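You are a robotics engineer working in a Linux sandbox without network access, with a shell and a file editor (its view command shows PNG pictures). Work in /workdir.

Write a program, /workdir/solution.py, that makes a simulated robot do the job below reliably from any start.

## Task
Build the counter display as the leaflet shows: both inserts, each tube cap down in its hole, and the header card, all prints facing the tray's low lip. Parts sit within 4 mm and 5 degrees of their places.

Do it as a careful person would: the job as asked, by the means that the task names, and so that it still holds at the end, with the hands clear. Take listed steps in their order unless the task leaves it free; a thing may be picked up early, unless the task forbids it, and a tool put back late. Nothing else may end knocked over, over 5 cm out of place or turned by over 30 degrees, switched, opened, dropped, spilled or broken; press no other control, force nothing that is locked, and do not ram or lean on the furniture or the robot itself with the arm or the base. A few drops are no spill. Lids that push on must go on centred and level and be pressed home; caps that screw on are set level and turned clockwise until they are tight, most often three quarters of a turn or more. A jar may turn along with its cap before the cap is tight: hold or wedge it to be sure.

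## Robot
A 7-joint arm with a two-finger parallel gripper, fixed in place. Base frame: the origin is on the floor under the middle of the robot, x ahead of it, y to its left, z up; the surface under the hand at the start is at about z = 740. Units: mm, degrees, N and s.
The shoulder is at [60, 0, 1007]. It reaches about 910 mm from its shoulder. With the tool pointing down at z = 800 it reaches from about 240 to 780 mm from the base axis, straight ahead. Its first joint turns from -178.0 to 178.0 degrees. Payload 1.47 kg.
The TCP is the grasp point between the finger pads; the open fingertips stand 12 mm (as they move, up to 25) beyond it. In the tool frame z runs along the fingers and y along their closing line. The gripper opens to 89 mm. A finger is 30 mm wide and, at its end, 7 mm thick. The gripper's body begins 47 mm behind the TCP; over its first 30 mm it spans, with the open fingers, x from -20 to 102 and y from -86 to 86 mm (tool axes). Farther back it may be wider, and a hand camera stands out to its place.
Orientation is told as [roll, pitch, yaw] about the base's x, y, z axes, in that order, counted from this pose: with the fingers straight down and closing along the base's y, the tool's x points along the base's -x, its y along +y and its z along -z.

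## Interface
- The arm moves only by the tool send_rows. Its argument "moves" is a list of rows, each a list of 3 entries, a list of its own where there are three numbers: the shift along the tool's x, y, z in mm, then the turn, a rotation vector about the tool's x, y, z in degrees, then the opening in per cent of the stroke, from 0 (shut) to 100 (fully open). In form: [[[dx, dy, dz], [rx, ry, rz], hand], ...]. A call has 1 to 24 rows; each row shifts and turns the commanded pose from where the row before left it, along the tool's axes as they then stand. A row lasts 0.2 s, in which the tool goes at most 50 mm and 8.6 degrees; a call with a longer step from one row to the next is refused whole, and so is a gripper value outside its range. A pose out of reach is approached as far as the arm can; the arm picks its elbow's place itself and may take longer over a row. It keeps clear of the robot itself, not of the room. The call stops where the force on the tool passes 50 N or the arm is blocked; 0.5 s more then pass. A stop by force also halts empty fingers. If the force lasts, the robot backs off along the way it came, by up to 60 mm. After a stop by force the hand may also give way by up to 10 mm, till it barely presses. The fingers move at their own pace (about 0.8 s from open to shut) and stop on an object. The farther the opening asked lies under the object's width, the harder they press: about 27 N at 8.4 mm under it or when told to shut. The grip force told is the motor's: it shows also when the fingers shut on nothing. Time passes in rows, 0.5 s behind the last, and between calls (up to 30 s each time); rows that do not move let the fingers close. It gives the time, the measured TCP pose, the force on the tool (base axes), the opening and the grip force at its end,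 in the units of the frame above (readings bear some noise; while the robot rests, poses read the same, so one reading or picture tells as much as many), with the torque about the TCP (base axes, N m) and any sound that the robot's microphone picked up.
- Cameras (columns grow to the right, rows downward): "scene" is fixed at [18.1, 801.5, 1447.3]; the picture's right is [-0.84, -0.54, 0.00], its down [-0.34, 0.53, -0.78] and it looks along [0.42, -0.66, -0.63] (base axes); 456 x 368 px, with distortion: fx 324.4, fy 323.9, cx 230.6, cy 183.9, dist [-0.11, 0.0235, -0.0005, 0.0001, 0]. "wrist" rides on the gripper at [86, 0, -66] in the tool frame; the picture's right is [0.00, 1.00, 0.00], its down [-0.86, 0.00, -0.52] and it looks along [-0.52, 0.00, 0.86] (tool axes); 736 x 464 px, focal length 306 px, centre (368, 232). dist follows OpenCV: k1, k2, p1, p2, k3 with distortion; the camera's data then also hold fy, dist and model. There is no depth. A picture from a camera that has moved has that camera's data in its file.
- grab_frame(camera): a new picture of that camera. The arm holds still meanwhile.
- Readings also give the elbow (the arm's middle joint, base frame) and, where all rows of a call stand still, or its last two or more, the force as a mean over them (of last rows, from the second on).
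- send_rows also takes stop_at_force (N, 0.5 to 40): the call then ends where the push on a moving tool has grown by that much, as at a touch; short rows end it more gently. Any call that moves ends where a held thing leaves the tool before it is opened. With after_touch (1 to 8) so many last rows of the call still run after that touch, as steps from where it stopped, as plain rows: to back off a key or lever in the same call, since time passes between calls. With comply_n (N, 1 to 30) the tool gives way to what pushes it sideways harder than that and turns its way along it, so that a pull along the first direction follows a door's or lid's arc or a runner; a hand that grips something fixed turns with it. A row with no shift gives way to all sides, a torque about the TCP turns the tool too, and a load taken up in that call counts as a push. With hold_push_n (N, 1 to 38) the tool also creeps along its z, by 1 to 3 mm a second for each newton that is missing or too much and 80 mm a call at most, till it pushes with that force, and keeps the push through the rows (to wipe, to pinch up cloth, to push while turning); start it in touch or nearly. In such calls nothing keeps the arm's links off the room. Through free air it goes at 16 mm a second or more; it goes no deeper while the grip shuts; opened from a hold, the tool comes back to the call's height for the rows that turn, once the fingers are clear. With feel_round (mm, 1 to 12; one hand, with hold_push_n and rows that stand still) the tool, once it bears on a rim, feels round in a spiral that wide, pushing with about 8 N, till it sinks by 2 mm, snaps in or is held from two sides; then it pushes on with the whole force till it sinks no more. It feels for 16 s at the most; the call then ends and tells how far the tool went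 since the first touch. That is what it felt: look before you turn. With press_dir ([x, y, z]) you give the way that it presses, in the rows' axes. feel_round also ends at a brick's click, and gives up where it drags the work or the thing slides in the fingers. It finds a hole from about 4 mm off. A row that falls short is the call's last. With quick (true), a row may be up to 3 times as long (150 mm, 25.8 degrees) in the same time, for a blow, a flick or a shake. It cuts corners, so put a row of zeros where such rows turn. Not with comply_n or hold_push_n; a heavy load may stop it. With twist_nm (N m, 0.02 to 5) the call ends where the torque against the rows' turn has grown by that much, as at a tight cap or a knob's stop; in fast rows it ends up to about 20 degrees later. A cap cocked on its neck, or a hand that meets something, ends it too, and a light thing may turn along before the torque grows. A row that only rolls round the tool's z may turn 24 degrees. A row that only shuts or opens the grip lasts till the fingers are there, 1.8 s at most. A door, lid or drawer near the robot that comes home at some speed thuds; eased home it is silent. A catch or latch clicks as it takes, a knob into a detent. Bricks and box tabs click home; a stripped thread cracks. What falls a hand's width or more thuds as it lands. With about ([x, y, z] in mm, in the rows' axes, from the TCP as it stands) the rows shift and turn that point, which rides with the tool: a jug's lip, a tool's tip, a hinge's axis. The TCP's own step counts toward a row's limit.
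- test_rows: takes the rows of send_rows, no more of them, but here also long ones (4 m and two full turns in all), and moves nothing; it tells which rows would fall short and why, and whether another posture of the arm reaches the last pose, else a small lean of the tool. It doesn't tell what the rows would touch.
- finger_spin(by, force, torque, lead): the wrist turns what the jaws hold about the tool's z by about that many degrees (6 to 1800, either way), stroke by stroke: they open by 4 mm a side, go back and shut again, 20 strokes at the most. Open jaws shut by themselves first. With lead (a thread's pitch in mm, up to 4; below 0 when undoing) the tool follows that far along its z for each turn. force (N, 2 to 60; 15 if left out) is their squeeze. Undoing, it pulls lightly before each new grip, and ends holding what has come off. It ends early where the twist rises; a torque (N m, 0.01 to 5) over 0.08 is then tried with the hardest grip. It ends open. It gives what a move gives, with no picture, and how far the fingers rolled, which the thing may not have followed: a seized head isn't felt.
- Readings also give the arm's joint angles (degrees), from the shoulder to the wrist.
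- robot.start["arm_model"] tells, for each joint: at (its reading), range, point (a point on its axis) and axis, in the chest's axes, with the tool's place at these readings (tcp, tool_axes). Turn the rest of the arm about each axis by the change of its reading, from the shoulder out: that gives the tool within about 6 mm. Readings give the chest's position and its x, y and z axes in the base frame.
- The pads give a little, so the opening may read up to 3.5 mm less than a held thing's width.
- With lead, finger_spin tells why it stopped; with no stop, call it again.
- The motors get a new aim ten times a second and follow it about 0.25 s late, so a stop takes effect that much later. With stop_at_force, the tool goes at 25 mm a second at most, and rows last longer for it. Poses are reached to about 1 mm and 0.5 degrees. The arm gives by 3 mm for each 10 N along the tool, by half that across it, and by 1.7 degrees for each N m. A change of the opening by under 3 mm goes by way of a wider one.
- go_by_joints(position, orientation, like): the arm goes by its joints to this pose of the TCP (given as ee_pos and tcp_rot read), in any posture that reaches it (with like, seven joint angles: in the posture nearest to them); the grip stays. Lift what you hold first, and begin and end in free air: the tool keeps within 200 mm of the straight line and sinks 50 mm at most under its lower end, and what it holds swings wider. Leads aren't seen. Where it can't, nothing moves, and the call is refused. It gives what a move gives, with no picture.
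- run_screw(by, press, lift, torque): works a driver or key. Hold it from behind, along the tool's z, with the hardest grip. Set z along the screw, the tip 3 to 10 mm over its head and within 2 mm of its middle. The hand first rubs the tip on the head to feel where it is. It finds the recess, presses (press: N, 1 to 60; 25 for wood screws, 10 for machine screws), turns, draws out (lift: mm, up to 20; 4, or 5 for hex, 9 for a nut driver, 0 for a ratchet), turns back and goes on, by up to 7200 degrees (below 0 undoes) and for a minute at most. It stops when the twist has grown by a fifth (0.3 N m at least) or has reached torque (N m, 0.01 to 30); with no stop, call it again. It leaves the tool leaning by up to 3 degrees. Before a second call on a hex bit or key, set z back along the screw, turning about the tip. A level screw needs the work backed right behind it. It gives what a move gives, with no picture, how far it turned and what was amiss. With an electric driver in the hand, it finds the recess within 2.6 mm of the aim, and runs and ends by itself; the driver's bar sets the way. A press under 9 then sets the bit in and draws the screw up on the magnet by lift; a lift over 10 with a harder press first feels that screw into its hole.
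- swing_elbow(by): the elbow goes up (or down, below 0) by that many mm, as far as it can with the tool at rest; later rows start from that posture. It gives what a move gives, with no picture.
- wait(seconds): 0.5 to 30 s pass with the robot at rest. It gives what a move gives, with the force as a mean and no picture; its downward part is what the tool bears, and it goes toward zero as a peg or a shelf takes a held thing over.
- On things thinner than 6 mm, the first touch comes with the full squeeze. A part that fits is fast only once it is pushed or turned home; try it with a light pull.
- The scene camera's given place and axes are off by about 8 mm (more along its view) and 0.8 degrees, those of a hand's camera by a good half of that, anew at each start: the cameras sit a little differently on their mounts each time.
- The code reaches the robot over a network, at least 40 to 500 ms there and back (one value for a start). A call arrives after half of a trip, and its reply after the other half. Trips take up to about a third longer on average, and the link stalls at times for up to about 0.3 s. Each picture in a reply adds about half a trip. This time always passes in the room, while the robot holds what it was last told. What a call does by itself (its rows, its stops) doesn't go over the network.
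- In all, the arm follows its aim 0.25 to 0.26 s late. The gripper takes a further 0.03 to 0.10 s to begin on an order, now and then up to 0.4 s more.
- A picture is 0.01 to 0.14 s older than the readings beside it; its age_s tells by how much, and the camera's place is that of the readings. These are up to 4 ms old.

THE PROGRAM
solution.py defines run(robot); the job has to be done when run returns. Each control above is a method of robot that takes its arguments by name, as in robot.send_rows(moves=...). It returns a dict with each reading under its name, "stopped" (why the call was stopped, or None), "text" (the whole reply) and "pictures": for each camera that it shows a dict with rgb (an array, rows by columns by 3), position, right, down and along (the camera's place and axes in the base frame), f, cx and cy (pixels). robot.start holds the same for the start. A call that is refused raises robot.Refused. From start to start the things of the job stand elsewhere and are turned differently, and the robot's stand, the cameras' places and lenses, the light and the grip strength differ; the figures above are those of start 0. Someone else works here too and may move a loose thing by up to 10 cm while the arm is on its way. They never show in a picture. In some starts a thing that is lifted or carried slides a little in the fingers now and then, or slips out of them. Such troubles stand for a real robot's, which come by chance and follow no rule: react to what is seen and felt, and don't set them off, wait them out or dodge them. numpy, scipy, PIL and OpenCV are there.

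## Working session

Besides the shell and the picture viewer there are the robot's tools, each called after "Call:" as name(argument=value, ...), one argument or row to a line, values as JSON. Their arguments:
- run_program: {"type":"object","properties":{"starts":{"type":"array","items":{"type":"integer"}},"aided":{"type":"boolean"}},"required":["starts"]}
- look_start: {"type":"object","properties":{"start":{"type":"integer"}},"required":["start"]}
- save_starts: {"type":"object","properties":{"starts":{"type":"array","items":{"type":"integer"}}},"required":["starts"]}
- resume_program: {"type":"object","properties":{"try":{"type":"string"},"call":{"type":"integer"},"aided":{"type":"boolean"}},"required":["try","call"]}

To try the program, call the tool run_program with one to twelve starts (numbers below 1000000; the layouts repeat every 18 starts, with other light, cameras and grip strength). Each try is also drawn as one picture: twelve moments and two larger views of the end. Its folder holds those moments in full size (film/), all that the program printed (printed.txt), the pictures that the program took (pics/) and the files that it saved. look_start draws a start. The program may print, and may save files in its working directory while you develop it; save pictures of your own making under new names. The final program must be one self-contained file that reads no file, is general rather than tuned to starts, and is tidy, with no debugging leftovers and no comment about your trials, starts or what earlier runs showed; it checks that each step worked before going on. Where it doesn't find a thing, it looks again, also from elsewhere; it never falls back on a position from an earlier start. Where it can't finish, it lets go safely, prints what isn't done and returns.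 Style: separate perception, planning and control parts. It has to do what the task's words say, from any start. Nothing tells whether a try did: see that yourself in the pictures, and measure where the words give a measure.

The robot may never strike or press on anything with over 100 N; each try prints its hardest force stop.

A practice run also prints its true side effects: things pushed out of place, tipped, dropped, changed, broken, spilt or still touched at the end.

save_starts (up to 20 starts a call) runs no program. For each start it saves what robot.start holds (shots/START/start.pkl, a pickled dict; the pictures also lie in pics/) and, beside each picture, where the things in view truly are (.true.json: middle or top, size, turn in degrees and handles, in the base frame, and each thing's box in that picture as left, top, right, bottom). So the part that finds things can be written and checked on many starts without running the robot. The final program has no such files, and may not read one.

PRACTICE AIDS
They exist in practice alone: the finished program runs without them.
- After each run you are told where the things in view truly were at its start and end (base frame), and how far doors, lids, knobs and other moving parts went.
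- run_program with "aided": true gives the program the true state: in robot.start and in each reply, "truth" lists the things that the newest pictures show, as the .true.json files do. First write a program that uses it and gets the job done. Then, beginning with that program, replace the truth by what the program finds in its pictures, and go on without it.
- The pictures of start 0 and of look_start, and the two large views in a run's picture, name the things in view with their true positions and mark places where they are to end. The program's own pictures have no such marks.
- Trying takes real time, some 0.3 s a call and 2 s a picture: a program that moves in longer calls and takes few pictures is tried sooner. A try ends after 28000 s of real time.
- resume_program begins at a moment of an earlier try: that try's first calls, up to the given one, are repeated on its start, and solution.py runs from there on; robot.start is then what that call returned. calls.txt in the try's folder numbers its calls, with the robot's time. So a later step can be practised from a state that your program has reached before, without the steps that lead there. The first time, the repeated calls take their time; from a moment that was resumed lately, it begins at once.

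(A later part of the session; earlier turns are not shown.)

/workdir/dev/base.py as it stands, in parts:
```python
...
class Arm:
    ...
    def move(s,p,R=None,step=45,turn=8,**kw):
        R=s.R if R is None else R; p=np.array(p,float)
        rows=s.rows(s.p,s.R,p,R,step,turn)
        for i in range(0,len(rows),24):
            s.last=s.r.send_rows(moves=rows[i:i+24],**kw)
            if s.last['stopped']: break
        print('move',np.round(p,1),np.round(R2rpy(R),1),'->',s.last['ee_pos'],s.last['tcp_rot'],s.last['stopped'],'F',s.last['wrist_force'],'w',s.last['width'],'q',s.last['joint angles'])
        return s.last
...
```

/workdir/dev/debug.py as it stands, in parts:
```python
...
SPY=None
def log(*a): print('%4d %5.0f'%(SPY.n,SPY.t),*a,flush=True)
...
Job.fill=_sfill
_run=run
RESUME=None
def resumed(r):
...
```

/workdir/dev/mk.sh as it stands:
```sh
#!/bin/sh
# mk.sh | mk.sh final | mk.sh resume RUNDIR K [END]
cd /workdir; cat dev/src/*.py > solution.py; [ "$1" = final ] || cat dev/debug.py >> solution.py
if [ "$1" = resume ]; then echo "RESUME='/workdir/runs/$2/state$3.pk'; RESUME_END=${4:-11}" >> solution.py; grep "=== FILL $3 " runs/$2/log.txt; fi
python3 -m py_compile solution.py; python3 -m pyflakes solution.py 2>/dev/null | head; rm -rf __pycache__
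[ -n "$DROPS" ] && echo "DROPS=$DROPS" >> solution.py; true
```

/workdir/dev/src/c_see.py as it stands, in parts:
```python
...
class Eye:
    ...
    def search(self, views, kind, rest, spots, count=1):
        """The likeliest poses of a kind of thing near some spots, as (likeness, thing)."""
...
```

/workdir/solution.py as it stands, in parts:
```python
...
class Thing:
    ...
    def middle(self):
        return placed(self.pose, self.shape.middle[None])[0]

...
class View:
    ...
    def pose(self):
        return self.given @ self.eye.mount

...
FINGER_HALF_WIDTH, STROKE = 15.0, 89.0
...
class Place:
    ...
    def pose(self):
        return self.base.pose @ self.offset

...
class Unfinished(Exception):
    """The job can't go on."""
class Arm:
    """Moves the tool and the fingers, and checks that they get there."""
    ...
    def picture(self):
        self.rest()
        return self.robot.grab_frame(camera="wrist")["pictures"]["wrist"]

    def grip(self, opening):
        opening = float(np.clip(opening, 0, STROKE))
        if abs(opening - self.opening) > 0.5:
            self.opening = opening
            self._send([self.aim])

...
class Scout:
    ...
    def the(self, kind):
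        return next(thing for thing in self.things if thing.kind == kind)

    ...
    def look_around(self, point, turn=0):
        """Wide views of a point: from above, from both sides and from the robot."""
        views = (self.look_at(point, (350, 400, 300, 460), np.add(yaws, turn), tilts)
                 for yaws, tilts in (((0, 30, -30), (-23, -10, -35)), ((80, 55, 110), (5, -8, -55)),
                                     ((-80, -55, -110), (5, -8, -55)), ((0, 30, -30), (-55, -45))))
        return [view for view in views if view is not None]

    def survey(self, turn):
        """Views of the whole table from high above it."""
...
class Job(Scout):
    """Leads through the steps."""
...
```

Call:
run_program(
  starts=[89,90,91,92,93,94,95,96,97,98,99,100],
  aided=true,
)

```text
start 89: the program ran to its end; ended at 883 s after 627 calls; force stops 0; side effects: none; picture: runs/038_start89/film.png
truly, at the start (base frame, mm): display tray middle [532.0, 38.0, 759.0], turned -10.0 degrees; tall display insert middle [703.0, 347.0, 767.0], turned -111.0 degrees; low display insert middle [749.0, 72.0, 756.0], turned 103.0 degrees; header card middle [722.0, -269.0, 848.0], turned -55.0 degrees; body cream travel tube middle [437.0, 436.0, 748.0], turned -83.0 degrees; body cream travel tube middle [456.0, -178.0, 748.0], turned -95.0 degrees; foot balm travel tube middle [553.0, 284.0, 748.0], turned -87.0 degrees; foot balm travel tube middle [438.0, -346.0, 748.0], turned -101.0 degrees; foot balm travel tube middle [429.0, -104.0, 748.0], turned -86.0 degrees; hand cream travel tube middle [432.0, 318.0, 748.0], turned -80.0 degrees; hand cream travel tube middle [571.0, -288.0, 748.0], turned -113.0 degrees; hand cream travel tube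 middle [572.0, 208.0, 748.0], turned -87.0 degrees
truly, at the end (base frame, mm): display tray middle [533.0, 39.0, 759.0], turned -9.0 degrees; tall display insert middle [537.0, 65.0, 771.0], turned -9.0 degrees; low display insert middle [528.0, 8.0, 760.0], turned 172.0 degrees; header card middle [544.0, 97.0, 844.0], turned -9.0 degrees; body cream travel tube middle [515.0, 68.0, 830.0], turned -9.0 degrees; body cream travel tube middle [468.0, 76.0, 830.0], turned -9.0 degrees; foot balm travel tube middle [608.0, 53.0, 830.0], turned -9.0 degrees; foot balm travel tube middle [457.0, 18.0, 808.0], turned -9.0 degrees; foot balm travel tube middle [561.0, 61.0, 830.0], turned -9.0 degrees; hand cream travel tube middle [599.0, -2.0, 808.0], turned -8.0 degrees; hand cream travel tube middle [552.0, 6.0, 808.0], turned -8.0 degrees; hand cream travel tube middle [505.0, 12.0, 808.0], turned -8.0 degrees
[] troubles 3 finds 3 misfits 0
calls 627 pics 79 sim 883 real 549 cpu 62  END card [1.8, 0.0, 0.0] rest [1.9, 1.0, 0.0]

start 90: the program ran to its end; ended at 941 s after 585 calls; force stops 0; side effects: none; picture: runs/038_start90/film.png
truly, at the start (base frame, mm): display tray middle [526.0, 145.0, 759.0], turned 89.0 degrees; tall display insert middle [532.0, 418.0, 767.0], turned 97.0 degrees; low display insert middle [425.0, 373.0, 756.0], turned -92.0 degrees; header card middle [622.0, -160.0, 848.0], turned -130.0 degrees; body cream travel tube middle [368.0, 531.0, 748.0], turned -82.0 degrees; body cream travel tube middle [312.0, -141.0, 748.0], turned -85.0 degrees; foot balm travel tube middle [309.0, 340.0, 748.0], turned -90.0 degrees; foot balm travel tube middle [406.0, -322.0, 748.0], turned -64.0 degrees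; foot balm travel tube middle [370.0, -8.0, 748.0], turned -85.0 degrees; hand cream travel tube middle [321.0, 442.0, 748.0], turned -92.0 degrees; hand cream travel tube middle [323.0, -220.0, 748.0], turned -78.0 degrees; hand cream travel tube middle [288.0, 200.0, 748.0], turned -103.0 degrees; display leaflet middle [749.0, 293.0, 873.0], turned -81.0 degrees
truly, at the end (base frame, mm): display tray middle [526.0, 145.0, 759.0], turned 89.0 degrees; tall display insert middle [500.0, 145.0, 771.0], turned 89.0 degrees; low display insert middle [558.0, 144.0, 760.0], turned -91.0 degrees; header card middle [468.0, 147.0, 844.0], turned 89.0 degrees; body cream travel tube middle [498.0, 122.0, 830.0], turned 89.0 degrees; body cream travel tube middle [498.0, 75.0, 830.0], turned 89.0 degrees; foot balm travel tube middle [501.0, 217.0, 830.0], turned 89.0 degrees; foot balm travel tube middle [556.0, 74.0, 808.0], turned 89.0 degrees; foot balm travel tube middle [499.0, 169.0, 830.0], turned 89.0 degrees; hand cream travel tube middle [558.0, 168.0, 808.0], turned 89.0 degrees; hand cream travel tube middle [558.0, 215.0, 808.0], turned 89.0 degrees; hand cream travel tube middle [558.0, 121.0, 808.0], turned 89.0 degrees; display leaflet middle [749.0, 293.0, 873.0], turned -81.0 degrees
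[] troubles 1 finds 1 misfits 0
calls 585 pics 71 sim 941 real 564 cpu 53  END card [1.2, 0.0, 0.0] rest [2.3, 0.0, 0.0]

start 91: the program ran to its end; ended at 917 s after 593 calls; force stops 0; side effects: none; picture: runs/038_start91/film.png
truly, at the start (base frame, mm): display tray middle [490.0, 58.0, 759.0], turned -180.0 degrees; tall display insert middle [679.0, 194.0, 767.0], turned -177.0 degrees; low display insert middle [650.0, 477.0, 756.0], turned -45.0 degrees; header card middle [776.0, -182.0, 848.0], turned -109.0 degrees; body cream travel tube middle [445.0, 466.0, 748.0], turned -97.0 degrees; body cream travel tube middle [534.0, -137.0, 748.0], turned -81.0 degrees; foot balm travel tube middle [463.0, 342.0, 748.0], turned -87.0 degrees; foot balm travel tube middle [563.0, -285.0, 748.0], turned -90.0 degrees; foot balm travel tube middle [521.0, -57.0, 748.0], turned -85.0 degrees; hand cream travel tube middle [587.0, 295.0, 748.0], turned -128.0 degrees; hand cream travel tube middle [443.0, -231.0, 748.0], turned -119.0 degrees; hand cream travel tube middle [456.0, 261.0, 748.0], turned -63.0 degrees
truly, at the end (base frame, mm): display tray middle [490.0, 57.0, 759.0], turned -180.0 degrees; tall display insert middle [490.0, 31.0, 771.0], turned -180.0 degrees; low display insert middle [491.0, 88.0, 760.0], turned 1.0 degrees; header card middle [489.0, -5.0, 844.0], turned -180.0 degrees; body cream travel tube middle [561.0, 31.0, 830.0], turned -179.0 degrees; body cream travel tube middle [514.0, 31.0, 830.0], turned -179.0 degrees; foot balm travel tube middle [466.0, 32.0, 830.0], turned -180.0 degrees; foot balm travel tube middle [562.0, 88.0, 808.0], turned -179.0 degrees; foot balm travel tube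 middle [420.0, 31.0, 830.0], turned -179.0 degrees; hand cream travel tube middle [468.0, 87.0, 808.0], turned -179.0 degrees; hand cream travel tube middle [515.0, 89.0, 808.0], turned -179.0 degrees; hand cream travel tube middle [421.0, 87.0, 808.0], turned -179.0 degrees
[] troubles 1 finds 1 misfits 0
calls 593 pics 72 sim 917 real 536 cpu 46  END card [3.4, 0.0, 2.0] rest [1.9, 1.0, 0.0]

start 92: the program ran to its end; ended at 1329 s after 700 calls; force stops 0; side effects: none; picture: runs/038_start92/film.png
truly, at the start (base frame, mm): display tray middle [635.0, 79.0, 759.0], turned 100.0 degrees; tall display insert middle [730.0, 349.0, 767.0], turned 101.0 degrees; low display insert middle [606.0, 310.0, 756.0], turned -74.0 degrees; header card middle [594.0, -248.0, 848.0], turned -99.0 degrees; body cream travel tube middle [543.0, 479.0, 748.0], turned -89.0 degrees; body cream travel tube middle [434.0, -193.0, 748.0], turned -97.0 degrees; foot balm travel tube middle [437.0, 269.0, 748.0], turned -92.0 degrees; foot balm travel tube middle [440.0, -358.0, 748.0], turned -120.0 degrees; foot balm travel tube middle [441.0, -76.0, 748.0], turned -103.0 degrees; hand cream travel tube middle [464.0, 331.0, 748.0], turned -91.0 degrees; hand cream travel tube middle [482.0, -265.0, 748.0], turned -97.0 degrees; hand cream travel tube middle [458.0, 150.0, 748.0], turned -60.0 degrees
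truly, at the end (base frame, mm): display tray middle [634.0, 78.0, 759.0], turned 100.0 degrees; tall display insert middle [609.0, 74.0, 771.0], turned -80.0 degrees; low display insert middle [665.0, 84.0, 760.0], turned -80.0 degrees; header card middle [573.0, 68.0, 844.0], turned 100.0 degrees; body cream travel tube middle [620.0, 4.0, 830.0], turned 100.0 degrees; body cream travel tube middle [612.0, 50.0, 830.0], turned 100.0 degrees; foot balm travel tube middle [605.0, 98.0, 830.0], turned 100.0 degrees; foot balm travel tube middle [678.0, 14.0, 808.0], turned 100.0 degrees; foot balm travel tube middle [596.0, 144.0, 830.0], turned 100.0 degrees; hand cream travel tube middle [661.0, 106.0, 808.0], turned 100.0 degrees; hand cream travel tube middle [670.0, 59.0, 808.0], turned 100.0 degrees; hand cream travel tube middle [653.0, 153.0, 808.0], turned 100.0 degrees
[] troubles 3 finds 2 misfits 0
calls 700 pics 80 sim 1329 real 751 cpu 101  END card [3.2, 0.0, 2.0] rest [1.7, 0.0, 0.0]

start 93: the program ran to its end; ended at 1005 s after 636 calls; force stops 0; side effects: none; picture: runs/038_start93/film.png
truly, at the start (base frame, mm): display tray middle [622.0, 218.0, 759.0], turned -79.0 degrees; tall display insert middle [711.0, 469.0, 767.0], turned -69.0 degrees; low display insert middle [572.0, 551.0, 756.0], turned 73.0 degrees; header card middle [753.0, -16.0, 848.0], turned -101.0 degrees; body cream travel tube middle [446.0, 608.0, 748.0], turned -98.0 degrees; body cream travel tube middle [496.0, -30.0, 748.0], turned -84.0 degrees; foot balm travel tube middle [430.0, 430.0, 748.0], turned -105.0 degrees; foot balm travel tube middle [472.0, -212.0, 748.0], turned -100.0 degrees; foot balm travel tube middle [500.0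, 49.0, 748.0], turned -103.0 degrees; hand cream travel tube middle [429.0, 507.0, 748.0], turned -76.0 degrees; hand cream travel tube middle [443.0, -111.0, 748.0], turned -72.0 degrees; hand cream travel tube middle [434.0, 312.0, 748.0], turned -61.0 degrees; slotted block middle [756.0, -16.0, 757.0], turned -101.0 degrees
truly, at the end (base frame, mm): display tray middle [623.0, 219.0, 759.0], turned -78.0 degrees; tall display insert middle [649.0, 224.0, 771.0], turned 102.0 degrees; low display insert middle [595.0, 213.0, 760.0], turned -78.0 degrees; header card middle [680.0, 232.0, 844.0], turned -78.0 degrees; body cream travel tube middle [634.0, 294.0, 830.0], turned -78.0 degrees; body cream travel tube middle [644.0, 247.0, 830.0], turned -78.0 degrees; foot balm travel tube middle [654.0, 201.0, 830.0], turned -78.0 degrees; foot balm travel tube middle [579.0, 282.0, 808.0], turned -78.0 degrees; foot balm travel tube middle [664.0, 155.0, 830.0], turned -78.0 degrees; hand cream travel tube middle [589.0, 236.0, 808.0], turned -78.0 degrees; hand cream travel tube middle [598.0, 190.0, 808.0], turned -78.0 degrees; hand cream travel tube middle [608.0, 144.0, 808.0], turned -78.0 degrees; display leaflet middle [937.0, 300.0, 873.0], turned -95.0 degrees; slotted block middle [756.0, -16.0, 757.0], turned -101.0 degrees
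[] troubles 2 finds 2 misfits 0
calls 636 pics 78 sim 1005 real 601 cpu 66  END card [0.9, 0.0, 0.0] rest [2.6, 0.0, 0.0]

start 94: the program ran to its end; ended at 973 s after 649 calls; force stops 0; side effects: none; picture: runs/038_start94/film.png
truly, at the start (base frame, mm): display tray middle [552.0, 208.0, 759.0], turned 101.0 degrees; tall display insert middle [565.0, 435.0, 767.0], turned -92.0 degrees; low display insert middle [485.0, 445.0, 756.0], turned -91.0 degrees; header card middle [614.0, -45.0, 848.0], turned -85.0 degrees; body cream travel tube middle [353.0, 565.0, 748.0], turned -103.0 degrees; body cream travel tube middle [484.0, -3.0, 748.0], turned -77.0 degrees; foot balm travel tube middle [378.0, 375.0, 748.0], turned -94.0 degrees; foot balm travel tube middle [431.0, -253.0, 748.0], turned -79.0 degrees; foot balm travel tube middle [334.0, 58.0, 748.0], turned -100.0 degrees; hand cream travel tube middle [362.0, 470.0, 748.0], turned -94.0 degrees; hand cream travel tube middle [444.0, -94.0, 748.0], turned -115.0 degrees; hand cream travel tube middle [349.0, 228.0, 748.0], turned -74.0 degrees; slotted block middle [617.0, -45.0, 757.0], turned -85.0 degrees
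truly, at the end (base frame, mm): display tray middle [552.0, 208.0, 759.0], turned 101.0 degrees; tall display insert middle [526.0, 203.0, 771.0], turned -79.0 degrees; low display insert middle [581.0, 214.0, 760.0], turned -79.0 degrees; header card middle [495.0, 197.0, 844.0], turned 101.0 degrees; body cream travel tube middle [530.0, 181.0, 830.0], turned 101.0 degrees; body cream travel tube middle [538.0, 134.0, 830.0], turned 101.0 degrees; foot balm travel tube middle [513.0, 273.0, 830.0], turned 101.0 degrees; foot balm travel tube middle [594.0, 145.0, 808.0], turned 101.0 degrees; foot balm travel tube middle [521.0, 228.0, 830.0], turned 101.0 degrees; hand cream travel tube middle [568.0, 284.0, 808.0], turned 101.0 degrees; hand cream travel tube middle [577.0, 237.0, 808.0], turned 101.0 degrees; hand cream travel tube middle [586.0, 192.0, 808.0], turned 101.0 degrees; display leaflet middle [789.0, 350.0, 873.0], turned -84.0 degrees
[] troubles 2 finds 2 misfits 0
calls 649 pics 79 sim 973 real 583 cpu 59  END card [0.7, 0.0, 0.0] rest [2.6, 0.0, 0.0]

start 95: the program ran to its end; ended at 964 s after 631 calls; force stops 0; side effects: none; picture: runs/038_start95/film.png
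truly, at the start (base frame, mm): display tray middle [498.0, 141.0, 759.0], turned -28.0 degrees; tall display insert middle [578.0, 474.0, 767.0], turned -84.0 degrees; low display insert middle [476.0, 383.0, 756.0], turned -96.0 degrees; header card middle [494.0, -116.0, 848.0], turned -90.0 degrees; body cream travel tube middle [369.0, 535.0, 748.0], turned -96.0 degrees; body cream travel tube middle [366.0, -88.0, 748.0], turned -85.0 degrees; foot balm travel tube middle [363.0, 383.0, 748.0], turned -87.0 degrees; foot balm travel tube middle [427.0, -285.0, 748.0], turned -108.0 degrees; foot balm travel tube middle [361.0, -9.0, 748.0], turned -95.0 degrees; hand cream travel tube middle [345.0, 464.0, 748.0], turned -104.0 degrees; hand cream travel tube middle [352.0, -198.0, 748.0], turned -92.0 degrees; hand cream travel tube middle [338.0, 295.0, 748.0], turned -110.0 degrees
truly, at the end (base frame, mm): display tray middle [415.0, 105.0, 759.0], turned -26.0 degrees; tall display insert middle [427.0, 127.0, 771.0], turned -26.0 degrees; low display insert middle [402.0, 77.0, 760.0], turned 154.0 degrees; header card middle [439.0, 155.0, 844.0], turned -26.0 degrees; body cream travel tube middle [405.0, 138.0, 830.0], turned -26.0 degrees; body cream travel tube middle [363.0, 157.0, 830.0], turned -26.0 degrees; foot balm travel tube middle [490.0, 97.0, 830.0], turned -26.0 degrees; foot balm travel tube middle [339.0, 109.0, 808.0], turned -26.0 degrees; foot balm travel tube middle [448.0, 117.0, 830.0], turned -26.0 degrees; hand cream travel tube middle [466.0, 46.0, 808.0], turned -26.0 degrees; hand cream travel tube middle [423.0, 68.0, 808.0], turned -26.0 degrees; hand cream travel tube middle [381.0, 88.0, 808.0], turned -26.0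 degrees
[] troubles 0 finds 1 misfits 1
calls 631 pics 75 sim 964 real 610 cpu 77  END card [3.3, 0.0, 2.0] rest [1.7, 0.0, 0.0]

start 96: the program ran to its end; ended at 914 s after 606 calls; force stops 0; side effects: none; picture: runs/038_start96/film.png
truly, at the start (base frame, mm): display tray middle [559.0, 149.0, 759.0], turned -112.0 degrees; tall display insert middle [601.0, 387.0, 767.0], turned 115.0 degrees; low display insert middle [464.0, 401.0, 756.0], turned -105.0 degrees; header card middle [464.0, -135.0, 848.0], turned -90.0 degrees; body cream travel tube middle [432.0, 573.0, 748.0], turned -88.0 degrees; body cream travel tube middle [346.0, -87.0, 748.0], turned -99.0 degrees; foot balm travel tube middle [318.0, 378.0, 748.0], turned -97.0 degrees; foot balm travel tube middle [348.0, -266.0, 748.0], turned -90.0 degrees; foot balm travel tube middle [326.0, 96.0, 748.0], turned -121.0 degrees; hand cream travel tube middle [322.0, 469.0, 748.0], turned -77.0 degrees; hand cream travel tube middle [359.0, -182.0, 748.0], turned -92.0 degrees; hand cream travel tube middle [317.0, 218.0, 748.0], turned -105.0 degrees
truly, at the end (base frame, mm): display tray middle [560.0, 149.0, 759.0], turned -112.0 degrees; tall display insert middle [585.0, 139.0, 771.0], turned 68.0 degrees; low display insert middle [533.0, 160.0, 760.0], turned -112.0 degrees; header card middle [617.0, 125.0, 844.0], turned -112.0 degrees; body cream travel tube middle [612.0, 205.0, 830.0], turned -112.0 degrees; body cream travel tube middle [593.0, 161.0, 830.0], turned -112.0 degrees; foot balm travel tube middle [575.0, 118.0, 830.0], turned -112.0 degrees; foot balm travel tube middle [560.0, 226.0, 808.0], turned -112.0 degrees; foot balm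 travel tube middle [558.0, 74.0, 830.0], turned -112.0 degrees; hand cream travel tube middle [541.0, 183.0, 808.0], turned -112.0 degrees; hand cream travel tube middle [524.0, 138.0, 808.0], turned -112.0 degrees; hand cream travel tube middle [506.0, 95.0, 808.0], turned -112.0 degrees; display leaflet middle [805.0, 280.0, 873.0], turned -89.0 degrees; slotted block middle [466.0, -135.0, 757.0], turned -90.0 degrees
[] troubles 0 finds 0 misfits 0
calls 606 pics 67 sim 914 real 587 cpu 84  END card [3.3, 0.0, 2.0] rest [2.5, 0.0, 0.0]

start 97: the program ran to its end; ended at 786 s after 545 calls; force stops 0; side effects: none; picture: runs/038_start97/film.png
truly, at the start (base frame, mm): display tray middle [526.0, 82.0, 759.0], turned 164.0 degrees; tall display insert middle [601.0, 305.0, 767.0], turned -88.0 degrees; low display insert middle [554.0, 538.0, 756.0], turned 98.0 degrees; header card middle [716.0, -153.0, 848.0], turned -91.0 degrees; body cream travel tube middle [405.0, 515.0, 748.0], turned -86.0 degrees; body cream travel tube middle [434.0, -144.0, 748.0], turned -82.0 degrees; foot balm travel tube middle [424.0, 338.0, 748.0], turned -84.0 degrees; foot balm travel tube middle [431.0, -293.0, 748.0], turned -89.0 degrees; foot balm travel tube middle [404.0, -64.0, 748.0], turned -96.0 degrees; hand cream travel tube middle [412.0, 424.0, 748.0], turned -87.0 degrees; hand cream travel tube middle [414.0, -231.0, 748.0], turned -92.0 degrees; hand cream travel tube middle [444.0, 235.0, 748.0], turned -90.0 degrees; slotted block middle [719.0, -153.0, 757.0], turned -91.0 degrees
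truly, at the end (base frame, mm): display tray middle [527.0, 81.0, 759.0], turned 164.0 degrees; tall display insert middle [519.0, 57.0, 771.0], turned -16.0 degrees; low display insert middle [537.0, 110.0, 760.0], turned 164.0 degrees; header card middle [510.0, 22.0, 844.0], turned 164.0 degrees; body cream travel tube middle [588.0, 37.0, 830.0], turned 164.0 degrees; body cream travel tube middle [543.0, 50.0, 830.0], turned 164.0 degrees; foot balm travel tube middle [497.0, 64.0, 830.0], turned 164.0 degrees; foot balm travel tube middle [606.0, 91.0, 808.0], turned 164.0 degrees; foot balm travel tube middle [451.0, 77.0, 830.0], turned 164.0 degrees; hand cream travel tube middle [515.0, 117.0, 808.0], turned 164.0 degrees; hand cream travel tube middle [560.0, 104.0, 808.0], turned 164.0 degrees; hand cream travel tube middle [470.0, 129.0, 808.0], turned 164.0 degrees; slotted block middle [719.0, -153.0, 757.0], turned -91.0 degrees
[] troubles 1 finds 1 misfits 0
calls 545 pics 68 sim 786 real 496 cpu 52  END card [2.7, 0.0, 2.0] rest [2.7, 0.0, 0.0]

start 98: the program ran to its end; ended at 1191 s after 657 calls; force stops 0; side effects: none; picture: runs/038_start98/film.png
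truly, at the start (base frame, mm): display tray middle [660.0, 84.0, 759.0], turned 88.0 degrees; tall display insert middle [741.0, 408.0, 767.0], turned 87.0 degrees; low display insert middle [650.0, 321.0, 756.0], turned 99.0 degrees; header card middle [717.0, -153.0, 848.0], turned -83.0 degrees; body cream travel tube middle [572.0, 476.0, 748.0], turned -106.0 degrees; body cream travel tube middle [554.0, -136.0, 748.0], turned -97.0 degrees; foot balm travel tube middle [506.0, 339.0, 748.0], turned -94.0 degrees; foot balm travel tube middle [504.0, -318.0, 748.0], turned -116.0 degrees; foot balm travel tube middle [516.0, 63.0, 748.0], turned -91.0 degrees; hand cream travel tube middle [510.0, 400.0, 748.0], turned -92.0 degrees; hand cream travel tube middle [592.0, -217.0, 748.0], turned -60.0 degrees; hand cream travel tube middle [509.0, 213.0, 748.0], turned -118.0 degrees; slotted block middle [720.0, -153.0, 757.0], turned -83.0 degrees
truly, at the end (base frame, mm): display tray middle [659.0, 84.0, 759.0], turned 88.0 degrees; tall display insert middle [633.0, 85.0, 771.0], turned 88.0 degrees; low display insert middle [692.0, 83.0, 760.0], turned 88.0 degrees; header card middle [598.0, 86.0, 844.0], turned 88.0 degrees; body cream travel tube middle [633.0, 62.0, 830.0], turned 88.0 degrees; body cream travel tube middle [630.0, 15.0, 830.0], turned 88.0 degrees; foot balm travel tube middle [636.0, 156.0, 830.0], turned 88.0 degrees; foot balm travel tube middle [690.0, 14.0, 808.0], turned 88.0 degrees; foot balm travel tube middle [634.0, 109.0, 830.0], turned 88.0 degrees; hand cream travel tube middle [694.0, 155.0, 808.0], turned 88.0 degrees; hand cream travel tube middle [691.0, 61.0, 808.0], turned 88.0 degrees; hand cream travel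 tube middle [693.0, 108.0, 808.0], turned 88.0 degrees; slotted block middle [720.0, -153.0, 757.0], turned -83.0 degrees
[] troubles 0 finds 1 misfits 0
calls 657 pics 74 sim 1190 real 690 cpu 79  END card [2.3, 0.0, 1.0] rest [2.8, 0.0, 0.0]

start 99: the program ran to its end; ended at 1329 s after 808 calls; force stops 0; side effects: none; picture: runs/038_start99/film.png
truly, at the start (base frame, mm): display tray middle [516.0, 209.0, 759.0], turned 21.0 degrees; tall display insert middle [664.0, 458.0, 767.0], turned -99.0 degrees; low display insert middle [563.0, 567.0, 756.0], turned -83.0 degrees; header card middle [617.0, -57.0, 848.0], turned -101.0 degrees; body cream travel tube middle [400.0, 599.0, 748.0], turned -97.0 degrees; body cream travel tube middle [424.0, -33.0, 748.0], turned -78.0 degrees; foot balm travel tube middle [400.0, 425.0, 748.0], turned -91.0 degrees; foot balm travel tube middle [461.0, -209.0, 748.0], turned -100.0 degrees; foot balm travel tube middle [447.0, 65.0, 748.0], turned -85.0 degrees; hand cream travel tube middle [448.0, 523.0, 748.0], turned -98.0 degrees; hand cream travel tube middle [472.0, -130.0, 748.0], turned -89.0 degrees; hand cream travel tube middle [430.0, 348.0, 748.0], turned -92.0 degrees; slotted block middle [620.0, -58.0, 757.0], turned -101.0 degrees
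truly, at the end (base frame, mm): display tray middle [517.0, 211.0, 759.0], turned 21.0 degrees; tall display insert middle [507.0, 235.0, 771.0], turned -159.0 degrees; low display insert middle [528.0, 182.0, 760.0], turned 21.0 degrees; header card middle [495.0, 269.0, 844.0], turned 21.0 degrees; body cream travel tube middle [486.0, 227.0, 830.0], turned 21.0 degrees; body cream travel tube middle [442.0, 210.0, 830.0], turned 21.0 degrees; foot balm travel tube middle [573.0, 260.0, 830.0], turned 21.0 degrees; foot balm travel tube middle [463.0, 157.0, 808.0], turned 21.0 degrees; foot balm travel tube middle [529.0, 243.0, 830.0], turned 21.0 degrees; hand cream travel tube middle [594.0, 207.0, 808.0], turned 21.0 degrees; hand cream travel tube middle [551.0, 190.0, 808.0], turned 21.0 degrees; hand cream travel tube middle [506.0, 173.0, 808.0], turned 21.0 degrees; display leaflet middle [854.0, 358.0, 873.0], turned -89.0 degrees
[] troubles 5 finds 5 misfits 0
calls 808 pics 104 sim 1329 real 766 cpu 94  END card [3.3, 0.0, 2.0] rest [1.0, 0.0, 0.0]

start 100: the program ran to its end; ended at 871 s after 604 calls; force stops 0; side effects: none; picture: runs/038_start100/film.png
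truly, at the start (base frame, mm): display tray middle [614.0, 148.0, 759.0], turned 176.0 degrees; tall display insert middle [745.0, 378.0, 767.0], turned 93.0 degrees; low display insert middle [635.0, 501.0, 756.0], turned -92.0 degrees; header card middle [730.0, -160.0, 848.0], turned -103.0 degrees; body cream travel tube middle [491.0, 563.0, 748.0], turned -91.0 degrees; body cream travel tube middle [479.0, -91.0, 748.0], turned -100.0 degrees; foot balm travel tube middle [494.0, 372.0, 748.0], turned -96.0 degrees; foot balm travel tube middle [613.0, -287.0, 748.0], turned -59.0 degrees; foot balm travel tube middle [628.0, 1.0, 748.0], turned -89.0 degrees; hand cream travel tube middle [503.0, 478.0, 748.0], turned -103.0 degrees; hand cream travel tube middle [565.0, -201.0, 748.0], turned -91.0 degrees; hand cream travel tube middle [533.0, 304.0, 748.0], turned -97.0 degrees
truly, at the end (base frame, mm): display tray middle [615.0, 146.0, 759.0], turned 176.0 degrees; tall display insert middle [614.0, 121.0, 771.0], turned 176.0 degrees; low display insert middle [618.0, 178.0, 760.0], turned -4.0 degrees; header card middle [610.0, 88.0, 844.0], turned 176.0 degrees; body cream travel tube middle [685.0, 115.0, 830.0], turned 176.0 degrees; body cream travel tube middle [638.0, 119.0, 830.0], turned 176.0 degrees; foot balm travel tube middle [592.0, 122.0, 830.0], turned 176.0 degrees; foot balm travel tube middle [689.0, 173.0, 808.0], turned 176.0 degrees; foot balm travel tube middle [544.0, 125.0, 830.0], turned 176.0 degrees; hand cream travel tube middle [595.0, 179.0, 808.0], turned 176.0 degrees; hand cream travel tube middle [642.0, 177.0, 808.0], turned 177.0 degrees; hand cream travel tube middle [547.0, 183.0, 808.0], turned 176.0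 degrees; display leaflet middle [957.0, 205.0, 873.0], turned -80.0 degrees; slotted block middle [740.0, -162.0, 757.0], turned -103.0 degrees
[] troubles 0 finds 0 misfits 0
calls 604 pics 72 sim 871 real 536 cpu 49  END card [1.1, 0.0, 0.0] rest [2.2, 1.0, 0.0]
```

```bash
cd /workdir && cat > dev/slips2.py <<'E'
import re,glob,numpy as np,collections
takes=collections.Counter(); drops=collections.defaultdict(list); slides=collections.defaultdict(list); n=0; per=[]
for f in sorted(sum([glob.glob('runs/%s_*/log.txt'%g) for g in ('032','034','035','036','038')],[])):
    n+=1; key=None; c=0
    for l in open(f):
        m=re.search(r'take (\w+ ?\w*) (\w+) \[(.*?)\] -> (\w+) .*\] (\w+) cost',l)
        if m: key=(m[1].split()[-1],m[5],m[4]); o=np.array(m[3].split(),float); t0=None; takes[key]+=1; tt=int(l.split()[1])
        if key is None: continue
        if 'took w' in l: t0=int(l.split()[1])
        m=re.search(r'left the tool.*?\[(.*?)\]',l)
        if m:
            p=np.array(eval(m[1])); drops[key].append('%s/%d'%('L' if t0 is None else int(l.split()[1])-t0,np.linalg.norm((p-o)[:2]))); c+=1
        elif 'has left the fingers' in l: drops[key].append('?'); c+=1
        m=re.search(r'hold p\d+ \w+ \S+ \[(.*?)\]',l)
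        if m:
            v=np.array(m[1].split(),float); d=np.linalg.norm(v[:3])
            if d>4: slides[key].append('%d(z%d)'%(d,v[2]))
    per.append(c)
print(n,collections.Counter(per))
for k in takes: print(k,takes[k],'\n   drops',*drops[k],'\n   slides',*slides[k])
E
python3 dev/slips2.py; grep -h "left the tool" runs/038_start99/log.txt | head -3 | cut -c1-260
```

```text
54 Counter({0: 34, 2: 7, 1: 4, 4: 4, 3: 2, 6: 2, 5: 1})
('insert', 'top', 'built') 131 
   drops 3/272 4/113 ? ? 
   slides 7(z-7) 6(z-6) 8(z-7) 7(z-7) 11(z-10) 6(z-6) 5(z-5) 9(z-8)
('tube', 'flanks', 'upright') 436 
   drops 4/35 4/73 5/27 5/56 7/63 3/75 3/30 ? 12/34 2/15 1/1 8/43 1/1 1/9 19/41 2/1 4/87 
   slides 4(z4) 4(z4) 4(z4) 5(z5) 37(z-37) 4(z4) 5(z4) 5(z4) 10(z10)
('tube', 'top', 'built') 444 
   drops 2/113 3/66 1/0 2/201 6/171 2/217 1/2 2/2 1/1 1/1 6/233 4/197 4/121 1/2 2/204 2/1 1/1 1/2 0/2 2/194 3/188 3/63 1/2 1/4 2/103 3/92 
   slides 6(z-6) 4(z-1) 4(z-4) 5(z-5) 4(z-4) 4(z0) 4(z-4) 5(z-5) 9(z-9) 6(z-6) 4(z-3) 6(z-6) 4(z-4) 4(z-4) 4(z-4) 7(z-7)
('card', 'top', 'built') 55 
   drops 1/25 1/26 
   slides 7(z0) 5(z0) 4(z0) 4(z0) 9(z-1) 6(z-2) 10(z-5) 4(z-1) 6(z-2) 6(z-3)
('tube', 'flanks', 'lying') 122 
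   drops 1/20 4/63 1/12 1/12 3/11 1/12 
   slides
('insert', 'top', 'upright') 29 
   drops ? 
   slides
('tube', 'anyhow', 'askew') 4 
   drops 1/25 
   slides
 407   668    stop: stopped in row 2: the held thing left the tool; the commanded pose is now the measured one [453.6, 442.4, 894.1] [0.5, -0.5, 0.4] [0.07, 0.04, -0.01] w 0.0
 475   789    stop: stopped in row 11: the held thing left the tool; the commanded pose is now the measured one [531.0, 357.9, 910.1] [0.8, -1.1, 0.0] [0.09, 0.1, 0.04] w 0.0
 678  1118    stop: stopped in row 8: the held thing left the tool; the commanded pose is now the measured one [517.1, 1.1, 948.2] [0.1, 4.9, -0.1] [-0.47, -0.09, -0.02] w 0.0
```

```bash
cd /workdir && cp -r dev/src dev/src_v7 && python3 - <<'E'
s=open('/workdir/dev/debug.py').read()
s=s.replace("_run=run\n","""CARDDROP=None
_send=Arm._send
def _csend(s,poses,**o):
    global CARDDROP
    J=SPY.job
    if CARDDROP and J.move is not None and J.move.thing.kind=='card' and len(poses)>7 and not o:
        rows=CARDDROP[SPY.seed%len(CARDDROP)]; n=min(rows,len(poses)-3,21); CARDDROP=None
        part=[s.aim,*poses[:n+2]]; op=s.opening
        s.reading=s.robot.send_rows(moves=[[st[:3].tolist(),st[3:].tolist(),100*(op if i<n-1 else 14)/STROKE] for i,st in enumerate(map(twist_between,part,part[1:]))])
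        s.aim=s.pose; s.opening=14; s.grip(op); log('=== CARDDROP',n,len(poses),s.pose[:3,3]); s.picture()
        log('  fell',[(t['centre'],t['yaw'],t.get('tilt')) for t in SPY.truth if t['kind']=='card'],'block',J.the('block').middle,'tray',J.the('tray').middle)
        return False
    return _send(s,poses,**o)
Arm._send=_csend
_run=run
""",1)
open('/workdir/dev/debug.py','w').write(s)
E
dev/mk.sh; cat >> solution.py <<'E'
CARDDROP=[4,7,10,13,16,5,9,12,19,6,8,14]
_find=Job.find
def _stopfind(s,t):
    if t.kind=='card' and CARDDROP is None:
        s.look_around(np.r_[t.middle[:2],s.eye.table+30]); s.survey(0); raise Unfinished('test ends')
    return _find(s,t)
Job.find=_stopfind
E
python3 -m py_compile solution.py; rm -rf __pycache__
```

```text
(no output)
```

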